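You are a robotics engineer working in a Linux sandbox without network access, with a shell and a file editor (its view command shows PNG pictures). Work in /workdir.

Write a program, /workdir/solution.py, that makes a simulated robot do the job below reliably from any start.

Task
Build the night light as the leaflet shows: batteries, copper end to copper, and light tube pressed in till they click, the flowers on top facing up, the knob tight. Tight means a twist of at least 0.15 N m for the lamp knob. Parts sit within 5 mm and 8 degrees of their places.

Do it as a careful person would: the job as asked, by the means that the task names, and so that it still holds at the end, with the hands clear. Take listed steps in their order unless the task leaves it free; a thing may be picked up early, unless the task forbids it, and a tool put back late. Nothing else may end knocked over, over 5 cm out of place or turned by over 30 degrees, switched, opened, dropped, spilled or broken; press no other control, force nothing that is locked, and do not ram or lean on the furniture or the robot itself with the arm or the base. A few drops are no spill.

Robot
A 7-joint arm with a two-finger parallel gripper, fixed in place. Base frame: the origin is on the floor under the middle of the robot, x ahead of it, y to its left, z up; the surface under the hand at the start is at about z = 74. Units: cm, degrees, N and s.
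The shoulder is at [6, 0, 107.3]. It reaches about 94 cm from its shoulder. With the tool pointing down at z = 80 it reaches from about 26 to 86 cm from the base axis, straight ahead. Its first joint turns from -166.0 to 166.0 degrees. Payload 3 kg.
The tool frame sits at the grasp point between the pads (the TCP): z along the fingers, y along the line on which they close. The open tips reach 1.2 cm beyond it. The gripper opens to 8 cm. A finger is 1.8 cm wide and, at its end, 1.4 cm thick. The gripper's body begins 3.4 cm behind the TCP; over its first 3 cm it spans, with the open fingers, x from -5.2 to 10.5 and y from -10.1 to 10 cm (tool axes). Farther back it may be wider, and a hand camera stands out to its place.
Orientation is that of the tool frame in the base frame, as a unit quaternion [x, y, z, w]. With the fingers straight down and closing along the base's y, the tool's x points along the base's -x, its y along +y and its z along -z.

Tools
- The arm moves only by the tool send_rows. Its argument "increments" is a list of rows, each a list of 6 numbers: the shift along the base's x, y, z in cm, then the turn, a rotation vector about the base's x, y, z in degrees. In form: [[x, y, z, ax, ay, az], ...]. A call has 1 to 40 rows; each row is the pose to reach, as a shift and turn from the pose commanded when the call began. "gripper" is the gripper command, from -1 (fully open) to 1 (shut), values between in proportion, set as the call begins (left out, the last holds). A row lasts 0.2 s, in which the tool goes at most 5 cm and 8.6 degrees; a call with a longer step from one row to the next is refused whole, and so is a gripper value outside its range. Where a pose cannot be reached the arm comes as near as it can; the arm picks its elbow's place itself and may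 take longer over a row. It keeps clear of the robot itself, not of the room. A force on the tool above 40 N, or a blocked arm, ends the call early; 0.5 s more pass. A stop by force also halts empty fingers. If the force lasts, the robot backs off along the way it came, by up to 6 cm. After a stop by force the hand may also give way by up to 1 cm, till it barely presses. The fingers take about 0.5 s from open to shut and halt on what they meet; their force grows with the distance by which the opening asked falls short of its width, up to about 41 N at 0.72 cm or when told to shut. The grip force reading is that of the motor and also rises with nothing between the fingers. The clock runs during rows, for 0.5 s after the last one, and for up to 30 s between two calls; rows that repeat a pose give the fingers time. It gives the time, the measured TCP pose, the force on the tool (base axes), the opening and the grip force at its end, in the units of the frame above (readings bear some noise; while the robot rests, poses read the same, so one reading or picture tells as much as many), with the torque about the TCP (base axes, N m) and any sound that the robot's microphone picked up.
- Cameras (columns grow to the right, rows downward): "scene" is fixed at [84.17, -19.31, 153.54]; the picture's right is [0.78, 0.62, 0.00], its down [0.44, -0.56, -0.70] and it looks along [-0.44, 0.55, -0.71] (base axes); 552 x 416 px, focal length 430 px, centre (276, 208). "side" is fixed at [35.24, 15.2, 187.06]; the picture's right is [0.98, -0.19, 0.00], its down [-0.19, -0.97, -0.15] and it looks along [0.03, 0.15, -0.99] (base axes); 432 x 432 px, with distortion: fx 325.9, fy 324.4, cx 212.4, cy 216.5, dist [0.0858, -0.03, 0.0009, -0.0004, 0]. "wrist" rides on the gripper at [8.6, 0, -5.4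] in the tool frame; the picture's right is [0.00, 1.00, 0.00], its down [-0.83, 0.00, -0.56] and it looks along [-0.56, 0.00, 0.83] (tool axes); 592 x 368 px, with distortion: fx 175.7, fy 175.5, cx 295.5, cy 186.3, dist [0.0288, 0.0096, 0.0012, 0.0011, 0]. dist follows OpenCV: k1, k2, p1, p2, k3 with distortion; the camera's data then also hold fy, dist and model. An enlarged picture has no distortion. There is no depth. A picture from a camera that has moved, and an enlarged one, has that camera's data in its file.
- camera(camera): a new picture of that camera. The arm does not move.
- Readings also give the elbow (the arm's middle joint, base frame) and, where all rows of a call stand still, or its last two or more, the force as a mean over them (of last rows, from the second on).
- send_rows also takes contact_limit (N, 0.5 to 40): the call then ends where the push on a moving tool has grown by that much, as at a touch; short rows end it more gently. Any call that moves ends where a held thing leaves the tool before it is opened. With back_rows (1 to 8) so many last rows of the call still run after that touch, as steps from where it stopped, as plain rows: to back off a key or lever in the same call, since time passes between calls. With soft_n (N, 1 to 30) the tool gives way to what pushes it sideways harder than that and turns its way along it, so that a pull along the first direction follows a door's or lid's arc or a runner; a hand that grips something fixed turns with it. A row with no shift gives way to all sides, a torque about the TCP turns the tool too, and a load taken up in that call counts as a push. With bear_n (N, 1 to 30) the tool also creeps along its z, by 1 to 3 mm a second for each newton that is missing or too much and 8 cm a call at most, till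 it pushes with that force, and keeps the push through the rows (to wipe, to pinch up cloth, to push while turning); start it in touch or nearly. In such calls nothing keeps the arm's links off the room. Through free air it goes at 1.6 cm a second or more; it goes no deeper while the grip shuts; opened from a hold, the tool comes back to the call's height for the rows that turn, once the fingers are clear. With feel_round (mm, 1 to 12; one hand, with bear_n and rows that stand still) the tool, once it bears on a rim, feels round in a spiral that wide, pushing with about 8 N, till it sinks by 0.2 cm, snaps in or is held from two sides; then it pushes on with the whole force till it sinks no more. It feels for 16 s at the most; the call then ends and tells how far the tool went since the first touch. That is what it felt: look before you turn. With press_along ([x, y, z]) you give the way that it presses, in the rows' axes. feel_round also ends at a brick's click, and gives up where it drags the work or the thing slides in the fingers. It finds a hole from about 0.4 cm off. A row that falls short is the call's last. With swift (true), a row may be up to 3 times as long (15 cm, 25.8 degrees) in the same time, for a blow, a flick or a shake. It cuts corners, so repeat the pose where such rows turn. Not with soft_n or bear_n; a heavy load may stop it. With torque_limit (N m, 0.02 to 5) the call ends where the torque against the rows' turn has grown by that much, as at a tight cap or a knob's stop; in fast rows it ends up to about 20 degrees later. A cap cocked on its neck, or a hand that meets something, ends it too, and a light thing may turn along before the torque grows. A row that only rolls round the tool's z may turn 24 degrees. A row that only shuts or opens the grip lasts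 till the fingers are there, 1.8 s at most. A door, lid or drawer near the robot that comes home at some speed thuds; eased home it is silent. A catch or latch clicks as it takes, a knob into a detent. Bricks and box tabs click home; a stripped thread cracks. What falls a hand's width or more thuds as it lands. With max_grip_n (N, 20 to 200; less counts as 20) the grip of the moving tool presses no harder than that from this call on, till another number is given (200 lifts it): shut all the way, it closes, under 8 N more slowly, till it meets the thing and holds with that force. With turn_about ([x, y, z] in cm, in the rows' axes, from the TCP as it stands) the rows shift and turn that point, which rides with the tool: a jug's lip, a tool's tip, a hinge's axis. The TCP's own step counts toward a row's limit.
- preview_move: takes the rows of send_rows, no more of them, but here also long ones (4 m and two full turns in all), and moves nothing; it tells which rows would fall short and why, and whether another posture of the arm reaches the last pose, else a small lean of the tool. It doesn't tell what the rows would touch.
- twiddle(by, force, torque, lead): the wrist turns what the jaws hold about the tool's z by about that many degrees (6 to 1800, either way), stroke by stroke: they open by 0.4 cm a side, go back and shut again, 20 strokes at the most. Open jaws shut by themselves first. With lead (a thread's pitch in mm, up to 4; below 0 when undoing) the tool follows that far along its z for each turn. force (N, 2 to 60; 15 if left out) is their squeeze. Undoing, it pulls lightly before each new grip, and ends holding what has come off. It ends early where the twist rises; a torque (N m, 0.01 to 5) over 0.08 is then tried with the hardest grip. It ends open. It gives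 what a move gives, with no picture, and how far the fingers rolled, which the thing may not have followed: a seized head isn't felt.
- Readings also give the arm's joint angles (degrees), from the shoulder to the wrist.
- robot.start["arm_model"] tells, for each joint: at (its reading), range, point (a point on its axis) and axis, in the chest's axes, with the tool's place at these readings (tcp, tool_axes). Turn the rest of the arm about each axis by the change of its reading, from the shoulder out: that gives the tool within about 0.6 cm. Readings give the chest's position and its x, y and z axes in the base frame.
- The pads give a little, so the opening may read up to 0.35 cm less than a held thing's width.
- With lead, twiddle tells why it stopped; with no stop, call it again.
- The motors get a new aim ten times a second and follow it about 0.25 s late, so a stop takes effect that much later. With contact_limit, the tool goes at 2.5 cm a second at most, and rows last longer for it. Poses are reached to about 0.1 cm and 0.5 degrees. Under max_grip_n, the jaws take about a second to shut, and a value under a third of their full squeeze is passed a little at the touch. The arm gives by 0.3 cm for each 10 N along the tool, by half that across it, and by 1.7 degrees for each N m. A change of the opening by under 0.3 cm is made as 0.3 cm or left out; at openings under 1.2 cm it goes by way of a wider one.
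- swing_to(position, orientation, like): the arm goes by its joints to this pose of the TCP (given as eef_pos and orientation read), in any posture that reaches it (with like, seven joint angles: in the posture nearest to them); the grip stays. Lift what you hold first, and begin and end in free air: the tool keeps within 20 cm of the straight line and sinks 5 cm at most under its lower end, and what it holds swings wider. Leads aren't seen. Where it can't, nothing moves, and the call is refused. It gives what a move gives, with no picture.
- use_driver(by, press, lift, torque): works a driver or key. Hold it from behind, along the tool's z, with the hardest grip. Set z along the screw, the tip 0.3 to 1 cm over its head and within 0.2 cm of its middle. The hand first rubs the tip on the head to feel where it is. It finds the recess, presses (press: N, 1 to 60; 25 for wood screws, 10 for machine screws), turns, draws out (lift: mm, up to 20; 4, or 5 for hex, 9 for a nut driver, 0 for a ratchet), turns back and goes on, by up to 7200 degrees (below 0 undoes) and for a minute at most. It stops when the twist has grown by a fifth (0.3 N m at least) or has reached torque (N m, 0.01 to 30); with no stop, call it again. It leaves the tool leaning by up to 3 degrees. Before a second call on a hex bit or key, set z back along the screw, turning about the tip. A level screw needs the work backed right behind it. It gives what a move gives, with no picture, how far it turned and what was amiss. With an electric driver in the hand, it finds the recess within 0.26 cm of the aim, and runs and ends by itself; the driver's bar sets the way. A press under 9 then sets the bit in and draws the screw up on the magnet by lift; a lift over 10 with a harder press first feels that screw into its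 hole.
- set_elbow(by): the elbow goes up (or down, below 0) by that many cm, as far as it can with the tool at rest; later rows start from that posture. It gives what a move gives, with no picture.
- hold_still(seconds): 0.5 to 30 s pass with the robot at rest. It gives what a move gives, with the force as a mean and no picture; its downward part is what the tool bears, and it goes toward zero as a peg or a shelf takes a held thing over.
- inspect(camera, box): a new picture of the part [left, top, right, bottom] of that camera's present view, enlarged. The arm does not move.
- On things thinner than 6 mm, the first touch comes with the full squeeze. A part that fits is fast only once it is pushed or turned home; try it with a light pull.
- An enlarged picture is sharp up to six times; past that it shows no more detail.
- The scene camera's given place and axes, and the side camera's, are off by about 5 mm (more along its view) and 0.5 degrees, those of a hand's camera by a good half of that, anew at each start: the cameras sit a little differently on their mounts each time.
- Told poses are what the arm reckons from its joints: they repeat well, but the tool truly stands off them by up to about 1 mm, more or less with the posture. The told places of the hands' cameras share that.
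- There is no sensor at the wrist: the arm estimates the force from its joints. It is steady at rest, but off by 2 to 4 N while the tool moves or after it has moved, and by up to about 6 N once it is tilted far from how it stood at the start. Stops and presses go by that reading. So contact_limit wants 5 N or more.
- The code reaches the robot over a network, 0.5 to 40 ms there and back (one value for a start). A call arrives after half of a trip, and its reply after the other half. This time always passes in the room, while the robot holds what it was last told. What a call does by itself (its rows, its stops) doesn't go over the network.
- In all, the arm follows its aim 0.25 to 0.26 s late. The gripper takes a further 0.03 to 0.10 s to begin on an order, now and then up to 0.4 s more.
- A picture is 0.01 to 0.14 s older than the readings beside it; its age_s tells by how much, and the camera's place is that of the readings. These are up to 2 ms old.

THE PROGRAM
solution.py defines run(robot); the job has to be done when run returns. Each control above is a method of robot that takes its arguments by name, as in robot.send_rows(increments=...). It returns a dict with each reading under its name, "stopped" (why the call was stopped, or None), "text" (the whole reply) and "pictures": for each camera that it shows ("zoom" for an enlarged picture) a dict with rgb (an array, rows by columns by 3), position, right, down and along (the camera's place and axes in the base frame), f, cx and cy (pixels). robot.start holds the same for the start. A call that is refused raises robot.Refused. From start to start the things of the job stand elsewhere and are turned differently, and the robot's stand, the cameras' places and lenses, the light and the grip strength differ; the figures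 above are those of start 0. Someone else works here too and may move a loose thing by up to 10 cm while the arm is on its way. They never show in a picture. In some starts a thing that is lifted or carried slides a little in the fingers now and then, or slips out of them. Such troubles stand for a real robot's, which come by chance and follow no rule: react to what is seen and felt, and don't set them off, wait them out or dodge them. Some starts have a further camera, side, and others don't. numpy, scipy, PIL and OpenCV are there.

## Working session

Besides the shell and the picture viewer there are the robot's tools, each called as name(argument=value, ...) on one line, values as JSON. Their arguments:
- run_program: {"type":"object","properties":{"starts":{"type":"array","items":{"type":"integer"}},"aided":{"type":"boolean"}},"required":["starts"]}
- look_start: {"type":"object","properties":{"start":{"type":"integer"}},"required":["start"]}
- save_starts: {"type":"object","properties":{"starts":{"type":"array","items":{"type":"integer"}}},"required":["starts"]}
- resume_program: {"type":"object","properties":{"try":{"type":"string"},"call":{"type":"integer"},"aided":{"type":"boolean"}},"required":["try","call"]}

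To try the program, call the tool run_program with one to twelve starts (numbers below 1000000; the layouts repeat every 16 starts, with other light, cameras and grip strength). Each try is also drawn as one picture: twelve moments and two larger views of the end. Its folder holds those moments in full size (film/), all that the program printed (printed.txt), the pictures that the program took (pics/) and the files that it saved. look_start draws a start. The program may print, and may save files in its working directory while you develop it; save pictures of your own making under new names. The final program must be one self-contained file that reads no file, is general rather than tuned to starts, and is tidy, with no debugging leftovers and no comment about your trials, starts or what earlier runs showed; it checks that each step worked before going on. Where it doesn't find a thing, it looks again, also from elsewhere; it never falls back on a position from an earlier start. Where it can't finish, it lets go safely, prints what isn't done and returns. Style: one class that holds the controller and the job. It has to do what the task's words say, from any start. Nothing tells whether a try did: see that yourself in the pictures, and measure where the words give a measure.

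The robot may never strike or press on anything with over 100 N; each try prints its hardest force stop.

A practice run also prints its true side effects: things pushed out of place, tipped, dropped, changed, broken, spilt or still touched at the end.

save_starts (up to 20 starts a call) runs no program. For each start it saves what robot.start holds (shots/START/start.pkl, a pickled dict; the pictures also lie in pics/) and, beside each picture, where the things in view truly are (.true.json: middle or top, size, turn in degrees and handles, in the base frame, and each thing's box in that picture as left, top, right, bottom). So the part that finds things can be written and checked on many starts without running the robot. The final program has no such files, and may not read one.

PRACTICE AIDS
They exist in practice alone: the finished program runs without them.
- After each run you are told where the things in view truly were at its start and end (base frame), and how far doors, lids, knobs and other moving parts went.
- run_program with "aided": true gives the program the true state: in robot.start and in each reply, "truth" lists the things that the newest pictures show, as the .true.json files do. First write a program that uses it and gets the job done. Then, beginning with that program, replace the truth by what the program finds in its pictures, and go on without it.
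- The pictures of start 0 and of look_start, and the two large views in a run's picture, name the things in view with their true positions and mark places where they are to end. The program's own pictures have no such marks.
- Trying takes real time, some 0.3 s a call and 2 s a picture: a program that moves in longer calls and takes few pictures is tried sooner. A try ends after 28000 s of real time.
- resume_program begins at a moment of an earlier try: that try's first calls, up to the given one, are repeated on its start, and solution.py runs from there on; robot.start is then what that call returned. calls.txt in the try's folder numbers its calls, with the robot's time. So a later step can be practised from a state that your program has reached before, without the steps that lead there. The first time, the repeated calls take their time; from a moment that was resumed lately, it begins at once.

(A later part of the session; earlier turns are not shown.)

```bash
cd /workdir; cat build.sh; wc -l src/*.py; cat src/a_head.py src/b_parts.py
```

```text
cd /workdir; cat src/*.py > job.py
  104 src/a_head.py
  149 src/b_parts.py
  223 src/c_vision.py
  116 src/d_find.py
   55 src/e_arm.py
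   66 src/f_plan.py
  611 src/g_job.py
 1324 total
"""Builds the night light: batteries, cover, light tube, five rings and discs, washer, knob.

Every part is found by its colour, measured by fitting its outline in enlarged pictures of the
hand's camera, measured once more in the hand, and checked in its place before the next is fetched.
Lengths are cm, angles degrees, poses 4 x 4 matrices; a part's z is its axis of revolution.
"""
from itertools import islice, product
from types import SimpleNamespace

import cv2
import numpy as np
from scipy.spatial.distance import cdist
from scipy.spatial.transform import Rotation

X, Y, Z = np.eye(3)
inv = np.linalg.inv

TABLE, MAT = 74.0, 74.8
SURE, PLAIN = 0.4, 0.62     # how sure a fit has to be to count, and to leave no doubt
KNOB_TORQUE = 0.25


# ---------------------------------------------------------------- geometry

def unit(v):
    v = np.asarray(v, float)
    return v / np.maximum(np.linalg.norm(v, axis=-1, keepdims=True), 1e-12)


def norm(v):
    return float(np.linalg.norm(v))


def angle(a, b):
    return float(np.degrees(np.arccos(np.clip(unit(a) @ unit(b), -1, 1))))


def heading(v):
    return float(np.degrees(np.arctan2(v[1], v[0])))


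def turn(axis, degrees):
    return cv2.Rodrigues(unit(axis) * np.radians(degrees))[0]


def turn_onto(a, b):
    """The least rotation that takes the direction a to b."""
    axis = np.cross(a, b)
    if norm(axis) < 1e-9:
        axis = np.cross(a, X if abs(unit(a)[0]) < 0.9 else Y)
    return turn(axis, angle(a, b))


def pose(rotation=None, place=(0, 0, 0)):
    T = np.eye(4)
    if rotation is not None:
        T[:3, :3] = rotation
    T[:3, 3] = place
    return T


def shifted(T, by):
    return pose(T[:3, :3], T[:3, 3] + by)


def nudged(T, x):
    """T shifted by x[:3] and turned by the rotation vector x[3:] (radians), in its own axes."""
    return T @ pose(cv2.Rodrigues(np.asarray(x[3:], float))[0], x[:3])


def carry(T, points):
    return np.asarray(points, float) @ T[:3, :3].T + T[:3, 3]


def circle(radius, height, count):
    a = np.linspace(0, 2 * np.pi, count, endpoint=False)
    return np.c_[radius * np.cos(a), radius * np.sin(a), np.full(count, height)]


def lattice(*sides):
    return np.array(list(product(*sides)), float)


def lines(segments, gap):
    """Points and tangents along straight edges."""
    runs = [np.linspace(a, b, int(norm(b - a) / gap) + 2) for a, b in np.array(segments, float)]
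    return np.vstack(runs), np.vstack([np.tile(unit(run[1] - run[0]), (len(run), 1)) for run in runs])


def frame(y, z, place):
    """The pose with these y and z axes."""
    return pose(np.column_stack([np.cross(y, z), y, z]), place)


def apart(A, B):
    """How far two poses are apart: the distance and the angle."""
    return norm(A[:3, 3] - B[:3, 3]), np.degrees(norm(cv2.Rodrigues(A[:3, :3] @ B[:3, :3].T)[0]))


def pointing_down(yaw):
    """The tool's axes with the fingers down and the hand's camera looking toward yaw."""
    return turn(Z, yaw) @ np.diag([-1.0, 1.0, -1.0])


# ---------------------------------------------------------------- the parts and the hand

def solid(*profile):
    """A solid of revolution. Corners are (radius, height, shows as a line), outer side going up."""
    corners = np.array(profile, float)
    rh = corners[:, :2]
    along = np.roll(rh, -1, axis=0) - rh
    low, high, radius = rh[:, 1].min(), rh[:, 1].max(), rh[:, 0].max()
    section = np.zeros((int((high - low) * 50) + 5, int(radius * 50) + 5), np.uint8)
    cv2.fillPoly(section, [np.round((rh - (0, low)) * 50 + (0, 2)).astype(np.int32)], 1)
    skin = [circle(r, h, max(1, int(9 * r))) for a, d in zip(rh, along)
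            for r, h in a + np.outer(np.arange(0, 1, 0.7 / max(norm(d), 0.7)), d)]
    return SimpleNamespace(rh=rh, lined=corners[:, 2] > 0, normals=unit(np.c_[along[:, 1], -along[:, 0]]),
                           low=low, high=high, radius=radius, skin=np.vstack(skin),
                           section=cv2.erode(section, np.ones((5, 5), np.uint8)))


RING = solid((0.85, -0.9, 1), (1.4, -0.88, 1), (1.4, 0.88, 1), (0.85, 0.9, 1), (0.75, 0.8, 1), (0.75, -0.8, 1))
BATTERY = solid((0, -2.5, 0), (0.7, -2.48, 1), (0.7, 0.9, 1), (0.7, 2.36, 1), (0, 2.38, 0))
COVER = solid((1.1, 0, 0), (5.9, 0, 0), (5.9, 2.1, 0), (5.83, 2.26, 0), (5.6, 2.36, 0), (1.8, 2.7, 0),
              (1.79, 3.82, 1), (1.1, 3.84, 1))
TUBE = solid((0, -12.4, 0), (0.5, -12.4, 0), (0.5, -11.2, 0), (1.3, -11.2, 0), (1.3, -11.0, 1), (0.7, -11.0, 1),
             (0.7, -1.7, 1), (0.7, -0.5, 0), (0.38, 0, 1), (0, 0, 0))
DISC = solid((0.75, -0.06, 1), (6.0, -0.06, 1), (6.0, 0.06, 1), (0.75, 0.06, 1))
WASHER = solid((0.8, -0.1, 1), (1.5, -0.1, 1), (1.5, 0.1, 1), (0.8, 0.1, 1))
KNOB = solid((0.7, -1.0, 1), (1.39, -1.0, 1), (1.39, 0.85, 0), (1.3, 0.95, 1), (0, 0.95, 0), (0, 0.6, 0), (0.7, 0.6, 0))
FOOT = solid((0, 0, 0), (6.1, 0, 0), (6.1, 1.55, 0), (1.05, 1.6, 0), (1.05, 5.48, 1), (0.7, 5.5, 1), (0.53, 5.33, 1),
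             (0.53, 4.2, 0), (0, 4.2, 0))

CLIP_EDGES = [((s * xa, ya, 1.8), (s * xb, yb, 1.8)) for s in (-1, 1) for xa, ya, xb, yb in (
    (2.25, -2.7, 2.25, 2.7), (4.35, -2.7, 4.35, 2.7), (2.35, -2.82, 4.25, -2.82), (2.35, 2.82, 4.25, 2.82))]


def lies(level, *tilts):
    """Ways to lie, each a rotation and the level of the coloured spot; tilts are (degrees, directions)."""
    return [(turn(Z, 360 * k / count) @ turn(Y, tilt), level) for tilt, count in tilts for k in range(count)]


def band(radius, *heights):
    return np.vstack([circle(radius, h, 10) for h in heights])


def kind(shape, colours, radius, anchor, ways, patches, **rest):
    """A kind of part. It is spotted as a patch of these colours and radius, round the height anchor on its axis.

    patches are points that must show certain colours. It may be off its ways to lie by tilt and spin. The pads
    take it at the height grip, where it is width wide, and reach depth beyond; two_faced parts fit either way up.
    """
    return SimpleNamespace(**{**dict(shape=shape, colours=colours, radius=radius, anchor=anchor * Z, ways=ways,
                                     patches=patches, segments=(), tilt=10, spin=0.01, grip=0.0, depth=0.6,
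                                     width=2 * shape.radius, two_faced=False), **rest})


RING_COLOURS = ("red", "orange", "yellow", "green", "blue")
KINDS = {
    "foot": kind(FOOT, "black", 5.8, 1.6, [(turn(Z, a), 75.6) for a in range(0, 360, 8)],
                 [(circle(5.4, 1.6, 24), "black"), (lattice((-3.6, -3, 3, 3.6), (-2.2, -1, 0, 1, 2.2), (1.8,)), "grey azure"),
                  (lattice((-3.3, 3.3), (3.3, 3.55, 3.8), (1.6,)), "red copper")],
                 segments=CLIP_EDGES, tilt=0.01, spin=6),
    "battery": kind(BATTERY, "azure", 0.9, -0.8, lies(75.4, (90, 24)),
                    [(band(0.3, -2, -1.2, -0.4, 0.3), "azure"), (band(0.3, 1.4, 2), "copper")], depth=0.35, width=5.0),
    "cover": kind(COVER, "white", 5.6, 2.0, lies(76.7, (0, 1), (7, 4)), [(band(4, 2.3), "grey"), (band(5.3, 1.2), "grey")],
                  tilt=5, grip=3.3, depth=0.5, width=3.55),
    "tube": kind(TUBE, "brass", 0.8, -0.9, lies(86.6, (0, 1)) + lies(75.5, (93, 36)),
                 [(band(0.3, -0.5, -1.2), "brass copper"), (band(0.3, -3, -5, -7, -9), "grey")], tilt=3, grip=-3.1, width=1.4),
    "washer": kind(WASHER, "red", 1.4, 0, lies(75.9, (0, 1)) + lies(74.9, (0, 1)) + lies(75.4, (30, 4)),
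                   [(circle(1.15, 0, 20), "red")], tilt=6, depth=0.45, two_faced=True),
    "knob": kind(KNOB, "black", 1.4, 0, lies(75.7, (0, 1), (24, 4), (90, 6)), [(band(1.0, -0.6, 0.6), "black")], grip=0.1),
    "disc": kind(DISC, "red", 5.5, 0, lies(74.9, (0, 1), (10, 6)), [(band(5, 0), "red"), (band(2.5, 0), "red")],
                 tilt=4, depth=2.6, width=0.12, two_faced=True),
    "flower disc": kind(DISC, "black violet green", 5.5, 0, lies(74.9, (0, 1), (10, 6)),
                        [(band(5.5, 0), "black violet green")], tilt=4, depth=2.6, width=0.12),
    **{f"{colour} ring": kind(RING, colour, 1.4, 0, lies(75.5, (0, 1), (24, 5), (90, 5)),
                              [(band(1.1, -0.6, 0.6), colour)], two_faced=True) for colour in RING_COLOURS}}


def step(name, kind, height, rest=0.0):
    """A step of the leaflet: the part's place is at height over the foot's bottom; it first comes to rest above that."""
    return SimpleNamespace(name=name, sort=kind, kind=KINDS[kind], height=height, rest=rest)


STEPS = [step("first battery", "battery", 2.58, 0.9), step("second battery", "battery", 2.58, 0.9),
         step("cover", "cover", 1.6), step("tube", "tube", 16.75, 0.1),
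         *(part for k, colour in enumerate(RING_COLOURS) for part in (
             step(f"{colour} ring", f"{colour} ring", 6.66 + 1.92 * k),
             step(f"mirror disc {k + 1}", "disc", 7.62 + 1.92 * k) if k < 4 else step("flower disc", "flower disc", 15.3))),
         step("washer", "washer", 15.46), step("knob", "knob", 16.58, 0.8)]
STEP = {part.name: part for part in STEPS}
DISCS = [part.name for part in STEPS if part.kind.shape is DISC]


def lamp_kind(count):
    """The lamp as it shows after that many steps: its top wide part and what stands on that."""
    if count < 3:
        return KINDS["foot"]
    wide = max(i for i in range(count) if STEPS[i].kind.shape.radius > 5)
    base, top = STEPS[wide].kind, STEPS[wide].height + STEPS[wide].kind.shape.high
    if base.shape is COVER:
        profile = [(0, 0, 0), (6.1, 0, 0), (6.1, 1.55, 0)] + [(r, h + 1.6, r < 1.795) for r, h in COVER.rh[1:-1]]
    else:
        profile = [(0, top - 0.12, 0), (6, top - 0.12, 0), (6, top, 1)]
    for part in STEPS[wide + 1:count]:
        radius, height = (1.3, 5.75) if part.sort == "tube" else (part.kind.shape.radius, part.height + part.kind.shape.high)
        profile, top = profile + [(radius, top, 1), (radius, height, 1)], height
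    if count == 3:
        profile += [(1.05, 5.45, 1), (1.05, 5.5, 1), (0.7, 5.5, 1), (0.53, 5.33, 1), (0.53, 4.2, 0), (0, 4.2, 0)]
    elif top < 16:
        profile += [(0.7, top, 1), (0.7, max(15.05, top + 0.01), 1), (0.7, 16.25, 0), (0.38, 16.75, 1), (0, 16.75, 0)]
    else:
        profile += [(0, top, 0)]
    anchor = STEPS[wide].height + base.anchor[2]
    return kind(solid(*profile), base.colours, base.radius, anchor, lies(TABLE + anchor, (0, 1)),
                [(points + STEPS[wide].height * Z, colours) for points, colours in base.patches], tilt=0.01)


# The leaflet's board: its frame has its origin amid the lower edge, y up the page and z toward the reader.
LEAFLET = np.array([(-21, 0, -0.5), (21, 32.3, 0)])
LEAFLET_LEAN = turn(X, 55)
DISC_LEVEL, DISC_SPACING = 81.2, 5.6

# The hand's camera in the tool frame, as it is told; the true one is measured against the pads.
MOUNT = pose(np.array([[0, -0.8269, -0.5624], [1, 0, 0], [0, -0.5624, 0.8269]]), (8.6, 0, -5.43))

PAD_EDGES = [((0.875, 4.948, -0.5), (0.875, 4.948, 0.65)), ((0.875, 5.435, -0.5), (0.875, 5.435, 0.65)),
             ((0.8, 4.82, -0.63), (-0.7, 4.82, -0.63)), ((0.875, 4.85, 0.927), (0.875, 4.1, 0.907)),
             ((-0.875, 4.75, -0.605), (-0.875, 4.1, -0.605))]

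FINGER = [((-0.9, 0, -0.6), (0.9, 1.47, 1.2)), ((-1.0, 0.9, -1.0), (1.0, 1.72, -0.6)),
          ((-1.05, 0.9, -1.5), (1.05, 2.1, -1.0)), ((-1.2, 1.2, -3.4), (1.2, 2.7, -1.5))]
BODY = [((-2.2, -10.2, -6), (2.2, 10.2, -3.4)), ((-3.2, -10.3, -11.5), (3.2, 10.3, -6)),
        ((-5.4, -1.8, -8.5), (-3, 1.8, -4.5)), ((-4.6, -9.3, -16), (4.6, 10, -11)),
        ((3, -0.7, -10), (8, 0.7, -6.3)), ((7, -1.5, -8.6), (10.8, 1.5, -4.8))]


def bounds(shape):
    return np.array([(-shape.radius, -shape.radius, shape.low), (shape.radius, shape.radius, shape.high)])


def hand_boxes(width):
    """Boxes (low corner, high corner) in the tool frame: eight for the fingers, then the body's."""
    right = np.array(FINGER, float) + (0, width / 2, 0)
    left = np.sort(right * (1, -1, 1), axis=1)
    return np.concatenate([right, left, BODY])


def box_corners(boxes):
    return np.stack([boxes[:, list(pick), [0, 1, 2]] for pick in product((0, 1), repeat=3)], axis=1)
```

```bash
cd /workdir; cat src/c_vision.py src/d_find.py
```

```text
# ---------------------------------------------------------------- pictures

def make_view(picture, fix, gain):
    """A picture with its camera; fix corrects the camera's told pose, gain its colour cast."""
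    told = pose(np.column_stack([picture["right"], picture["down"], picture["along"]]), picture["position"])
    rgb = cv2.GaussianBlur(np.asarray(picture["rgb"], np.float32) / 255, (0, 0), 0.8)
    rgb = np.clip(rgb * np.float32(gain), 0, 1)
    return SimpleNamespace(
        rgb=rgb, lab=cv2.cvtColor(rgb, cv2.COLOR_RGB2Lab),
        pose=told @ fix, told=told, screens=[], size=np.array(rgb.shape[1::-1]),
        f=np.array([picture["f"], picture.get("fy", picture["f"])]),
        centre=np.array([picture["cx"], picture["cy"]]) - 0.5,
        dist=np.asarray(picture.get("dist", np.zeros(5)), float))


def project(view, points):
    q = (np.asarray(points, float) - view.pose[:3, 3]) @ view.pose[:3, :3]
    xy = np.clip(q[..., :2] / np.maximum(q[..., 2:], 1e-3), -5, 5)
    if view.dist.any():
        k1, k2, p1, p2, k3 = view.dist
        x, y = xy[..., 0], xy[..., 1]
        r2 = x * x + y * y
        g = 1 + r2 * (k1 + r2 * (k2 + r2 * k3))
        xy = np.stack([x * g + 2 * p1 * x * y + p2 * (r2 + 2 * x * x),
                       y * g + p1 * (r2 + 2 * y * y) + 2 * p2 * x * y], axis=-1)
    return xy * view.f + view.centre


def rays(view, pixels):
    xy = (np.asarray(pixels, float).reshape(-1, 2) - view.centre) / view.f
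    if view.dist.any():
        xy = cv2.undistortPoints(xy[:, None], np.eye(3), view.dist)[:, 0]
    return unit(np.c_[xy, np.ones(len(xy))] @ view.pose[:3, :3].T)


def at_height(view, pixel, z):
    eye, ray = view.pose[:3, 3], rays(view, pixel)[0]
    return eye + ray * (z - eye[2]) / min(ray[2], -1e-3)


def pixels_per_cm(view, point):
    return view.f[0] / max((point - view.pose[:3, 3]) @ view.pose[:3, 2], 1.0)


def sample(image, pixels):
    p = np.asarray(pixels, np.float32)
    return cv2.remap(image, p[..., 0], p[..., 1], cv2.INTER_LINEAR, borderMode=cv2.BORDER_REPLICATE)


def in_sight(view, points):
    """Which points lie in the picture and aren't behind one of its screens (the hand, the leaflet)."""
    uv = project(view, points)
    seen = np.all((uv > 3) & (uv < view.size - 4), axis=-1)
    for T, boxes in view.screens:
        eye = carry(inv(T), view.pose[:3, 3])
        way = carry(inv(T), points) - eye + 1e-9
        for low, high in boxes:
            a, b = (low - eye) / way, (high - eye) / way
            enter, leave = np.minimum(a, b).max(-1), np.maximum(a, b).min(-1)
            seen &= ~((enter < leave) & (enter < 0.995) & (leave > 0))
    return seen


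def colour_gain(picture):
    """The gains that make the pale things in a picture (floor, wall, paper, fingers) grey."""
    rgb, gain = np.asarray(picture["rgb"], float)[::3, ::3].reshape(-1, 3) + 1, np.ones(3)
    for most in (0.28, 0.16, 0.1):
        top, least = (rgb * gain).max(1), (rgb * gain).min(1)
        pale = rgb[(top - least < most * top) & (top > 90) & (rgb.max(1) < 250)]
        if len(pale) > 200:
            gain = np.median(pale.mean(1, keepdims=True) / pale, axis=0)
    return gain


# hue from, hue to, saturation from, saturation to, value from, value to
COLOURS = {
    "red": (-22, 15, 0.2, 1, 0.12, 1), "orange": (15, 37, 0.54, 1, 0.2, 1), "yellow": (42, 72, 0.25, 1, 0.25, 1),
    "green": (90, 165, 0.2, 1, 0.1, 1), "blue": (214, 250, 0.33, 1, 0.1, 1), "azure": (192, 219, 0.38, 1, 0.15, 1),
    "copper": (10, 34, 0.45, 1, 0.2, 1), "brass": (35, 58, 0.5, 1, 0.15, 1), "wood": (20, 42, 0.2, 0.6, 0.2, 1),
    "black": (0, 360, 0, 0.4, 0, 0.4), "grey": (0, 360, 0, 0.2, 0.38, 1), "white": (0, 360, 0, 0.15, 0.5, 1),
    "violet": (255, 325, 0.12, 1, 0.25, 1)}


def coloured(view, pixels, colours):
    """1 where the picture has one of the colours at these pixels (rows by columns by 2)."""
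    h, s, v = np.moveaxis(cv2.cvtColor(sample(view.rgb, pixels), cv2.COLOR_RGB2HSV), -1, 0)
    mask = np.zeros(h.shape, bool)
    for h0, h1, s0, s1, v0, v1 in (COLOURS[colour] for colour in colours.split()):
        mask |= ((h - h0) % 360 <= h1 - h0) & (s >= s0) & (s <= s1) & (v >= v0) & (v <= v1)
    return mask.astype(np.float32)


def share(view, points, colours):
    """The share of the points in sight that have one of the colours, for each row of points."""
    rows = points.reshape(-1, *points.shape[-2:])
    seen = in_sight(view, rows)
    shares = (coloured(view, project(view, rows), colours) * seen).sum(1) / np.maximum(seen.sum(1), 0.3 * seen.shape[1])
    return shares.reshape(points.shape[:-2])


def spots(view, middle, half, colours, radius):
    """Places on the level of middle, best first, where a patch has the colours and its surround hasn't."""
    cell = max(half / 120, radius / 7)
    a = np.arange(-half, half, cell)
    grid = middle + np.stack([*np.meshgrid(a, a), np.zeros((len(a), len(a)))], axis=-1)
    mask = coloured(view, project(view, grid), colours) * in_sight(view, grid)
    a = cell * np.arange(-int((1.5 * radius + 2) / cell), int((1.5 * radius + 2) / cell) + 1)
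    r = np.hypot(*np.meshgrid(a, a))
    core, rim = (r <= radius).astype(np.float32), ((r > 1.25 * radius + 0.9) & (r <= a[-1])).astype(np.float32)
    worth = cv2.filter2D(mask, -1, core / core.sum() - 1.3 * rim / rim.sum(), borderType=cv2.BORDER_CONSTANT)
    found = []
    while len(found) < 5 and worth.max() > 0.22:
        peak = grid[np.unravel_index(worth.argmax(), worth.shape)]
        near = np.linalg.norm(grid - peak, axis=-1) < 2 * radius + 0.5
        found.append(grid[near & (worth > 0.85 * worth.max())].mean(0))
        worth[near] = 0
    return found


# ---------------------------------------------------------------- fitting outlines

def outline(shape, T, view):
    """Points and tangents, in the solid's frame, of the edges that it shows to the camera."""
    eye = carry(inv(T), view.pose[:3, 3])
    gap = max(0.13, shape.radius / 16)
    points, tangents = [], []
    for i, (r, h) in enumerate(shape.rh):
        if r > 0:
            out = circle(1, 0, int(np.clip(6.3 * r / gap, 30, 100)))
            before, after = (nr * (out @ eye - r) + nh * (eye[2] - h) > 0 for nr, nh in shape.normals[[i - 1, i]])
            out = out[(before != after) | (before & shape.lined[i])]
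            points.append(out * r + h * Z)
            tangents.append(np.cross(Z, out))
        (nr, nh), (r2, h2) = shape.normals[i], shape.rh[(i + 1) % len(shape.rh)]
        cosine = (nr * r - nh * (eye[2] - h)) / (nr * np.hypot(*eye[:2]) + 1e-9)
        if nr > 0.1 and abs(cosine) < 1 and h2 - h > 0.3:
            count = int(np.clip((h2 - h) / gap, 3, 40))
            s = (np.arange(count)[:, None] + 0.5) / count
            for a in np.arctan2(eye[1], eye[0]) + np.arccos(cosine) * np.array([-1, 1]):
                out = np.array([np.cos(a), np.sin(a), 0])
                start, end = out * r + h * Z, out * r2 + h2 * Z
                points.append(start + s * (end - start))
                tangents.append(np.tile(unit(end - start), (count, 1)))
    points, tangents = np.vstack(points), np.vstack(tangents)
    steps = np.geomspace(0.1, 2 * shape.radius + shape.high - shape.low, 24)
    walk = points[:, None] + steps[:, None] * unit(eye - points)[:, None]
    cells = np.stack([np.hypot(walk[..., 0], walk[..., 1]) * 50, (walk[..., 2] - shape.low) * 50 + 2], axis=-1)
    keep = ~sample(shape.section, cells).any(axis=1) & in_sight(view, carry(T, points))
    return points[keep], tangents[keep]


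def snap(view, points, tangents, reach):
    """The picture's edge across each expected edge point: its pixel, its normal and its clearness."""
    uv = project(view, points)
    along = unit(project(view, points + 0.01 * tangents) - uv)
    across = np.c_[-along[:, 1], along[:, 0]]
    steps = np.arange(-np.ceil(reach) - 2, np.ceil(reach) + 2.5)
    line = uv[:, None] + steps[:, None] * across[:, None]
    profile = sum(sample(view.lab, line + k * along[:, None]) for k in (-1.5, 0, 1.5)) / 3
    slope = np.linalg.norm(profile[:, 2:] - profile[:, :-2], axis=2)
    mid = slope[:, 1:-1]
    peak = (mid >= slope[:, :-2]) & (mid > slope[:, 2:])
    i, k = np.arange(len(uv)), (peak * mid / (mid + 8) * np.exp(-0.7 * (steps[2:-2] / reach) ** 2)).argmax(1)
    a, b, c = slope[i, k], slope[i, k + 1], slope[i, k + 2]
    offset = steps[k + 2] + np.clip(0.5 * (a - c) / np.minimum(a - 2 * b + c, -1e-6), -0.5, 0.5)
    return uv + offset[:, None] * across, across, peak[i, k] * b ** 2 / (b ** 2 + 9)


def fit(views, edges, start, spread, reach, rounds=8):
    """Moves a thing from the pose start till its edges lie on those of the views.

    edges(T, view) gives its edge points and tangents. spread is how far it may be off along and
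    about its own axes, reach how far (cm) its edges may be. Returns the pose and the share of its
    edges that were met.
    """
    x, spread = np.zeros(6), np.r_[spread[:3], np.radians(spread[3:])]
    for part in np.r_[np.linspace(0, 1, rounds - 1), 1]:
        T = nudged(start, x)
        trials = [nudged(start, x + 1e-3 * step) for step in np.diag(spread)]
        rows = []
        for view in views:
            points, tangents = edges(T, view)
            if len(points) < 8:
                continue
            world = carry(T, points)
            scale = pixels_per_cm(view, world.mean(0))
            close = max(1.5, 0.04 * scale)
            span = close * max(reach * scale / close, 1) ** (1 - part)
            found, across, clear = snap(view, world, tangents @ T[:3, :3].T, span)
            uv = project(view, world)
            slopes = [np.sum((project(view, carry(t, points)) - uv) * across, 1) * 1e3 for t in trials]
            rows.append(np.c_[np.column_stack(slopes) / span, np.sum((uv - found) * across, 1) / span, clear])
        if not rows:
            return start, 0.0
        rows = np.vstack(rows)
        J, miss, clear = rows[:, :6], rows[:, 6], rows[:, 7]
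        step = np.zeros(6)
        for width in (1.0, 0.6, 0.4, 0.4):
            weight = clear / (1 + ((miss + J @ step) / width) ** 2) ** 2
            step = -np.linalg.solve(J.T @ (weight[:, None] * J) + np.eye(6), J.T @ (weight * miss) + x / spread)
        x = x + step * spread
    return nudged(start, x), float(np.mean(clear * np.exp(-((miss + J @ step) / 0.8) ** 2)))


def best_fit(views, edges, starts, spread, reach):
    """The best of the fits from several starting poses."""
    rough = sorted((fit(views, edges, T, spread, reach, 6) for T in starts), key=lambda f: -f[1])
    return max((fit(views, edges, T, spread, reach / 2) for T, _ in rough[:3]), key=lambda f: f[1])


def edges_of(shape, offset=np.eye(4), segments=()):
    """The edge function of a solid that stands at offset in the fitted frame, and of further straight edges."""
    def edges(T, view):
        points, tangents = outline(shape, T @ offset, view)
        points, tangents = carry(offset, points), tangents @ offset[:3, :3].T
        if len(segments):
            more, along = lines(segments, 0.2)
            seen = in_sight(view, carry(T, more))
            points, tangents = np.vstack([points, more[seen]]), np.vstack([tangents, along[seen]])
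        return points, tangents
    return edges




# ---------------------------------------------------------------- finding things

def camera_fix(view):
    """How the hand's camera truly sits, from a view of the open pads, and how well their edges were met."""
    edges = np.array(PAD_EDGES)
    model = lines(carry(inv(MOUNT), np.vstack([edges, edges * (1, -1, 1)])), 0.06)
    starts = [nudged(view.told, [*by, 0, 0, 0]) for by in lattice((-0.3, 0, 0.3), (-0.3, 0, 0.3), (-0.6, 0, 0.6))]
    T, score = best_fit([view], lambda T, view: model, starts, [0.3, 0.3, 0.4, 0.2, 0.2, 0.2], 0.25)
    return inv(T) @ view.told, score


def colour_match(view, kind, T):
    """How well the part's colours show where they should; a disc that is seen edge-on shows none."""
    if kind.shape is DISC and abs(unit(view.pose[:3, 3] - T[:3, 3]) @ T[:3, 2]) < 0.2:
        return 1.0
    return float(np.mean([min(1.0, share(view, carry(T, points), colours) / 0.6) for points, colours in kind.patches]) ** 2)


def spill(view, kind, T):
    """The share of the part's colour just outside its outline."""
    hull = cv2.convexHull(project(view, carry(T, kind.shape.skin)).astype(np.float32))[:, 0]
    around = np.vstack([hull + k * (np.roll(hull, 1, axis=0) - hull) for k in (0, 0.25, 0.5, 0.75)])
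    around += unit(around - around.mean(0)) * 0.35 * pixels_per_cm(view, T[:3, 3])
    return float(coloured(view, around[None], kind.colours).mean())


def measure(views, kind, starts, slack=0.5):
    """The part's pose near one of the starting poses, and how sure that is (0 to 1)."""
    spread = [slack, slack, slack, kind.tilt, kind.tilt, kind.spin]
    T, score = best_fit(views, edges_of(kind.shape, segments=kind.segments), starts, spread, slack * (0.8 + kind.radius / 6))
    return T, score * max(colour_match(view, kind, T) for view in views)


def recognise(view, kind, spot):
    """The pose of a part of this kind whose colour shows at the spot, and how sure that is."""
    ways, found = [(R, level) for R, level in kind.ways if abs(level - spot[2]) < 3], []
    for tried in (4, 1) if len(ways) > 12 else (12,):
        starts = [pose(R, at_height(view, project(view, spot), level) - R @ kind.anchor) for R, level in ways]
        starts.sort(key=lambda T: -sum(share(view, carry(T, points), colours) for points, colours in kind.patches))
        T, sure = measure([view], kind, starts[:tried])
        found.append((T, sure * (1 - 0.6 * spill(view, kind, T))))
        spot = carry(T, kind.anchor)
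        if not 0.15 < sure < PLAIN:
            break
    return max(found, key=lambda f: f[1])


def find_leaflet(view, foot):
    """The leaflet's board, which leans back behind the foot: no wood on it, and wood along its lower edges."""
    page = lattice(np.linspace(-20, 20, 9), (1, 6), (0,))
    around = np.vstack([lattice(np.linspace(-20, 20, 9), (-1.2,), (0,)), lattice((-22.2, 22.2), (1, 3, 5, 7), (0,))])
    poses = np.array([pose(turn(Z, heading(foot) - 90 + yaw), [*foot[:2], TABLE]) @ pose(LEAFLET_LEAN, (side, back, 0))
                      for yaw, side, back in product(range(-30, 31, 3), range(-24, 25, 2), np.arange(9, 30, 1.2))])
    on, beside = (points @ poses[:, :3, :3].transpose(0, 2, 1) + poses[:, None, :3, 3] for points in (page, around))
    worth = share(view, beside, "wood") * share(view, on, "grey black")
    return poses[worth.argmax()], float(worth.max())


def rack_discs(rack):
    """The five discs' poses; the rack's frame lies amid the mirror discs, with z toward the front."""
    return [rack @ pose(None, (1.5 - k) * DISC_SPACING * Z) for k in range(5)]


def find_rack(view, middle):
    """The rack's frame, from the red that its four mirror discs show, and how well they cover it."""
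    pixels = np.stack(np.meshgrid(*(np.arange(n) for n in view.size)), axis=-1)
    red = cv2.morphologyEx(coloured(view, pixels, "red").astype(np.uint8), cv2.MORPH_OPEN, np.ones((2, 2)))
    labels, stats = cv2.connectedComponentsWithStats(cv2.dilate(red, np.ones((15, 15))))[1:3]
    if len(stats) < 2:
        return None, 0.0
    red = (red > 0) & (labels == 1 + stats[1:, cv2.CC_STAT_AREA].argmax())
    centre, tried = at_height(view, pixels[red].mean(0), DISC_LEVEL), []
    for bearing in heading(middle) + np.arange(-60, 61, 4):
        rack = frame(Z, -turn(Z, bearing)[:, 0], centre)
        for _ in range(4):
            drawn = np.zeros(red.shape, np.uint8)
            for disc in rack_discs(rack)[:4]:
                cv2.fillPoly(drawn, [np.round(project(view, carry(disc, circle(6, 0, 24)))).astype(np.int32)], 1)
            if drawn.any():
                tried.append((rack, float((red & (drawn > 0)).sum() / (red | (drawn > 0)).sum())))
                rack = shifted(rack, centre - at_height(view, pixels[drawn > 0].mean(0), DISC_LEVEL))
    return max(tried, key=lambda t: t[1], default=(None, 0.0))


def rack_edges(rack, view):
    """The upper rims of the five discs, in the rack's frame."""
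    rim = circle(6, 0, 60)
    rim = rim[rim[:, 1] > -1]
    points = np.vstack([carry(disc, rim) for disc in rack_discs(np.eye(4))])
    seen = in_sight(view, carry(rack, points))
    return points[seen], np.tile(np.cross(Z, rim / 6), (5, 1))[seen]


def rim_tangent(centre, side):
    """Where the hand's camera sees a held disc's rim end, and the rim's outward normal there (tool frame)."""
    way = (centre - MOUNT[:3, 3]) * (1, 0, 1)
    out = turn(Y, side * (90 + np.degrees(np.arcsin(6 / norm(way))))) @ unit(way)
    return centre + 6 * out, out


def rim_overshoot(view, tool, end, out):
    """How far beyond end the thin line of an edge-on rim runs, or None: it ends with its edges or its colour."""
    along, across = np.arange(-1.4, 1.2, 0.02), np.arange(-0.4, 0.4, 0.015)
    strip = sample(view.lab, project(view, carry(tool, end + along[:, None, None] * out + across[:, None] * Y)))
    slope = np.linalg.norm(cv2.GaussianBlur(strip[:, 2:] - strip[:, :-2], (1, 5), 0), axis=2)
    slope = cv2.dilate(slope, np.ones((1, 3)))
    line = np.cumsum(np.clip(np.minimum(slope[:, 8:], slope[:, :-8]) / 1.2 - 1.3, -1, 0.6), axis=0)
    i, j = np.unravel_index(line.argmax(), line.shape)
    if line[i, j] < 0.3 * max(i + 1, 20) or i > len(along) - 8:
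        return None
    middle = strip[:i + 8, j + 4:j + 7].mean(1)
    change = np.linalg.norm(middle[2:] - middle[:-2], axis=1)
    steps = [k for k in range(10, i + 3) if change[k] > max(5, 0.3 * change[10:].max()) and change[k] >= change[k:k + 3].max()]
    return along[steps[0] + 1] if steps else along[i] - 0.02
```

```bash
cd /workdir; cat src/e_arm.py src/f_plan.py
```

```text
# ---------------------------------------------------------------- the arm

def arm_of(start):
    model = start["arm_model"]
    chest = pose(np.transpose(start["chest axes"]), start["chest position"])
    axes = Rotation.from_matrix(np.transpose(model["tool_axes"])).as_matrix()
    return SimpleNamespace(at=np.array(model["at"]), range=np.array(model["range"]), points=carry(chest, model["point"]),
                           axes=unit(np.array(model["axis"]) @ chest[:3, :3].T), tool=chest @ pose(axes, model["tcp"]))


def arm_at(arm, joints):
    """The tool's pose at these joint angles, and a point and the direction of each joint's axis."""
    turns = Rotation.from_rotvec(arm.axes * np.radians(joints - arm.at)[:, None]).as_matrix()
    R, t, points, axes = np.eye(3), np.zeros(3), np.zeros((7, 3)), np.zeros((7, 3))
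    for i, step in enumerate(turns):
        points[i], axes[i] = R @ arm.points[i] + t, R @ arm.axes[i]
        R = R @ step
        t = points[i] - R @ arm.points[i]
    return pose(R, t) @ arm.tool, points, axes


def joints_for(arm, goal, joints=None):
    """Joint angles that reach goal with the elbow up and well within their ranges, or None."""
    low, high = arm.range[:, 0] + 6, arm.range[:, 1] - 6
    low[3], high[3] = 42, min(high[3], 162)
    fresh = joints is None
    if fresh:
        bearing = heading(goal[:3, 3] - 20 * goal[:3, 2] - arm.points[0])
        sideways = goal[:3, 2] @ turn(Z, bearing)[:, 1]
        joints = np.array([bearing, 25, 0, 105, 90 * sideways, 50 + 25 * abs(sideways), 0])
        T = arm_at(arm, joints)[0]
        across = turn_onto(T[:3, 2], goal[:3, 2]) @ T[:3, :2]
        joints[6] = (heading(goal[:3, 0] @ across) - low[6] + 22) % 360 + low[6] - 22
    joints = np.clip(joints, low, high)
    for _ in range(30):
        T, points, axes = arm_at(arm, joints)
        miss = np.r_[(goal[:3, 3] - T[:3, 3]) / 30, cv2.Rodrigues(goal[:3, :3] @ T[:3, :3].T)[0][:, 0]]
        if norm(miss) < 1e-3:
            return joints
        J = np.vstack([np.cross(axes, T[:3, 3] - points).T / 30, axes.T])
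        free = np.where((joints <= low) | (joints >= high), 0.02, 1.0) * (1, 1, 0.15, 1, 1, 1, 1)
        step = free * (J.T @ np.linalg.solve((J * free) @ J.T + 1e-4 * np.eye(6), miss))
        joints = np.clip(joints + np.degrees(step) / max(1, 2.5 * norm(step)), low, high)
    return None


def arm_balls(arm, joints):
    """Middles and radii of balls that cover the forearm and the wrist."""
    tool, points, axes = arm_at(arm, joints)
    elbow, wrist, forearm, side = points[3], points[5], axes[4], axes[5]
    links = [(elbow, wrist, 6.0), (wrist + 7.5 * side, wrist + 4 * side - 18 * forearm, 5.7),
             (wrist, carry(tool, -21 * Z), 5.7), (carry(tool, -25 * Z), carry(tool, -13 * Z), 5.2)]
    return np.vstack([np.c_[np.linspace(a, b, 6), np.full(6, radius)] for a, b, radius in links])


def strain(arm, joints):
    """How awkward a posture is: elbow aside, arm stretched, or a joint near its end."""
    spare = np.minimum(joints - arm.range[:, 0], arm.range[:, 1] - joints)
    return abs(joints[2]) / 20 + max(0, 62 - joints[3]) / 15 + np.maximum(0, 25 - spare).sum() / 15


# ---------------------------------------------------------------- room to move

def box_gap(points, T, boxes):
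    """The least distance from the points to boxes that stand in the frame T."""
    local = carry(inv(T), points)
    local = local[np.all((local > boxes[:, 0].min(0) - 5) & (local < boxes[:, 1].max(0) + 5), axis=1)]
    out = np.maximum(np.maximum(boxes[:, :1] - local, local - boxes[:, 1:]), 0)
    return float(np.sqrt((out ** 2).sum(-1).min(initial=25)))


def part_gap(points, T, shape):
    """The least distance from the points to the cylinder round a part."""
    x, y, z = carry(inv(T), points).T
    beyond = np.maximum(np.maximum(shape.low - z, z - shape.high), 0)
    return float(np.hypot(np.maximum(np.hypot(x, y) - shape.radius, 0), beyond).min(initial=5))


def arm_gap(points, arm, joints):
    balls = arm_balls(arm, joints)
    return float(min((cdist(points, balls[:, :3]) - balls[:, 3]).min(initial=5), (balls[:, 2] - balls[:, 3]).min() - MAT))


def lowest(T, boxes):
    return float(carry(T, box_corners(boxes))[..., 2].min())


def hidden(points, tool, place):
    """Whether some of the points stand between the hand's camera and the place."""
    way = (tool @ MOUNT)[:3, 3] - place
    along = (points - place) @ unit(way)
    aside = np.linalg.norm(points - place - along[:, None] * unit(way), axis=1)
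    return bool(np.any((along > 1.5) & (along < norm(way)) & (aside < 1.6)))


def backed(tool, by):
    return shifted(tool, -by * tool[:3, 2])


def grasps(kind, T):
    """Poses of the tool that take the part from above, each with how far it is from the plain way (degrees)."""
    axis, middle = T[:3, 2], carry(T, kind.grip * Z)
    if kind.shape is DISC or kind.shape is BATTERY:
        level = unit(axis * (1, 1, 1 if kind.shape is DISC else 0.5))
        reach = 6 if kind.shape is DISC else 0
        ways = [(y, turn(y, pitch) @ unit(y * y[2] - Z), pitch) for y in (level, -level) for pitch in range(-48, 49, 12)]
    else:
        reach, up = 0, axis if axis[2] > 0 else -axis
        ways = [(y, turn(y, pitch) @ -up, pitch) for y in circle(1, 0, 24) @ T[:3, :3].T for pitch in range(-120, 121, 10)]
    return [(frame(y, z, middle - (reach + 1.2 - kind.depth) * z), abs(pitch)) for y, z, pitch in ways if z[2] < -0.65]


def seats(part, lamp, clips):
    """The poses in which the part fits the lamp; clips are the sides of the foot that still lack a battery."""
    if part.sort == "battery":
        return [lamp @ pose(turn(X, -90) @ turn(Z, spin), (3.3 * side, 0, part.height))
                for side in clips for spin in range(0, 360, 5)]
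    return [lamp @ pose(turn(Z, spin) @ turn(X, flip), part.height * Z)
            for flip in (0, 180)[:1 + part.kind.two_faced] for spin in range(0, 360, 10)]
```

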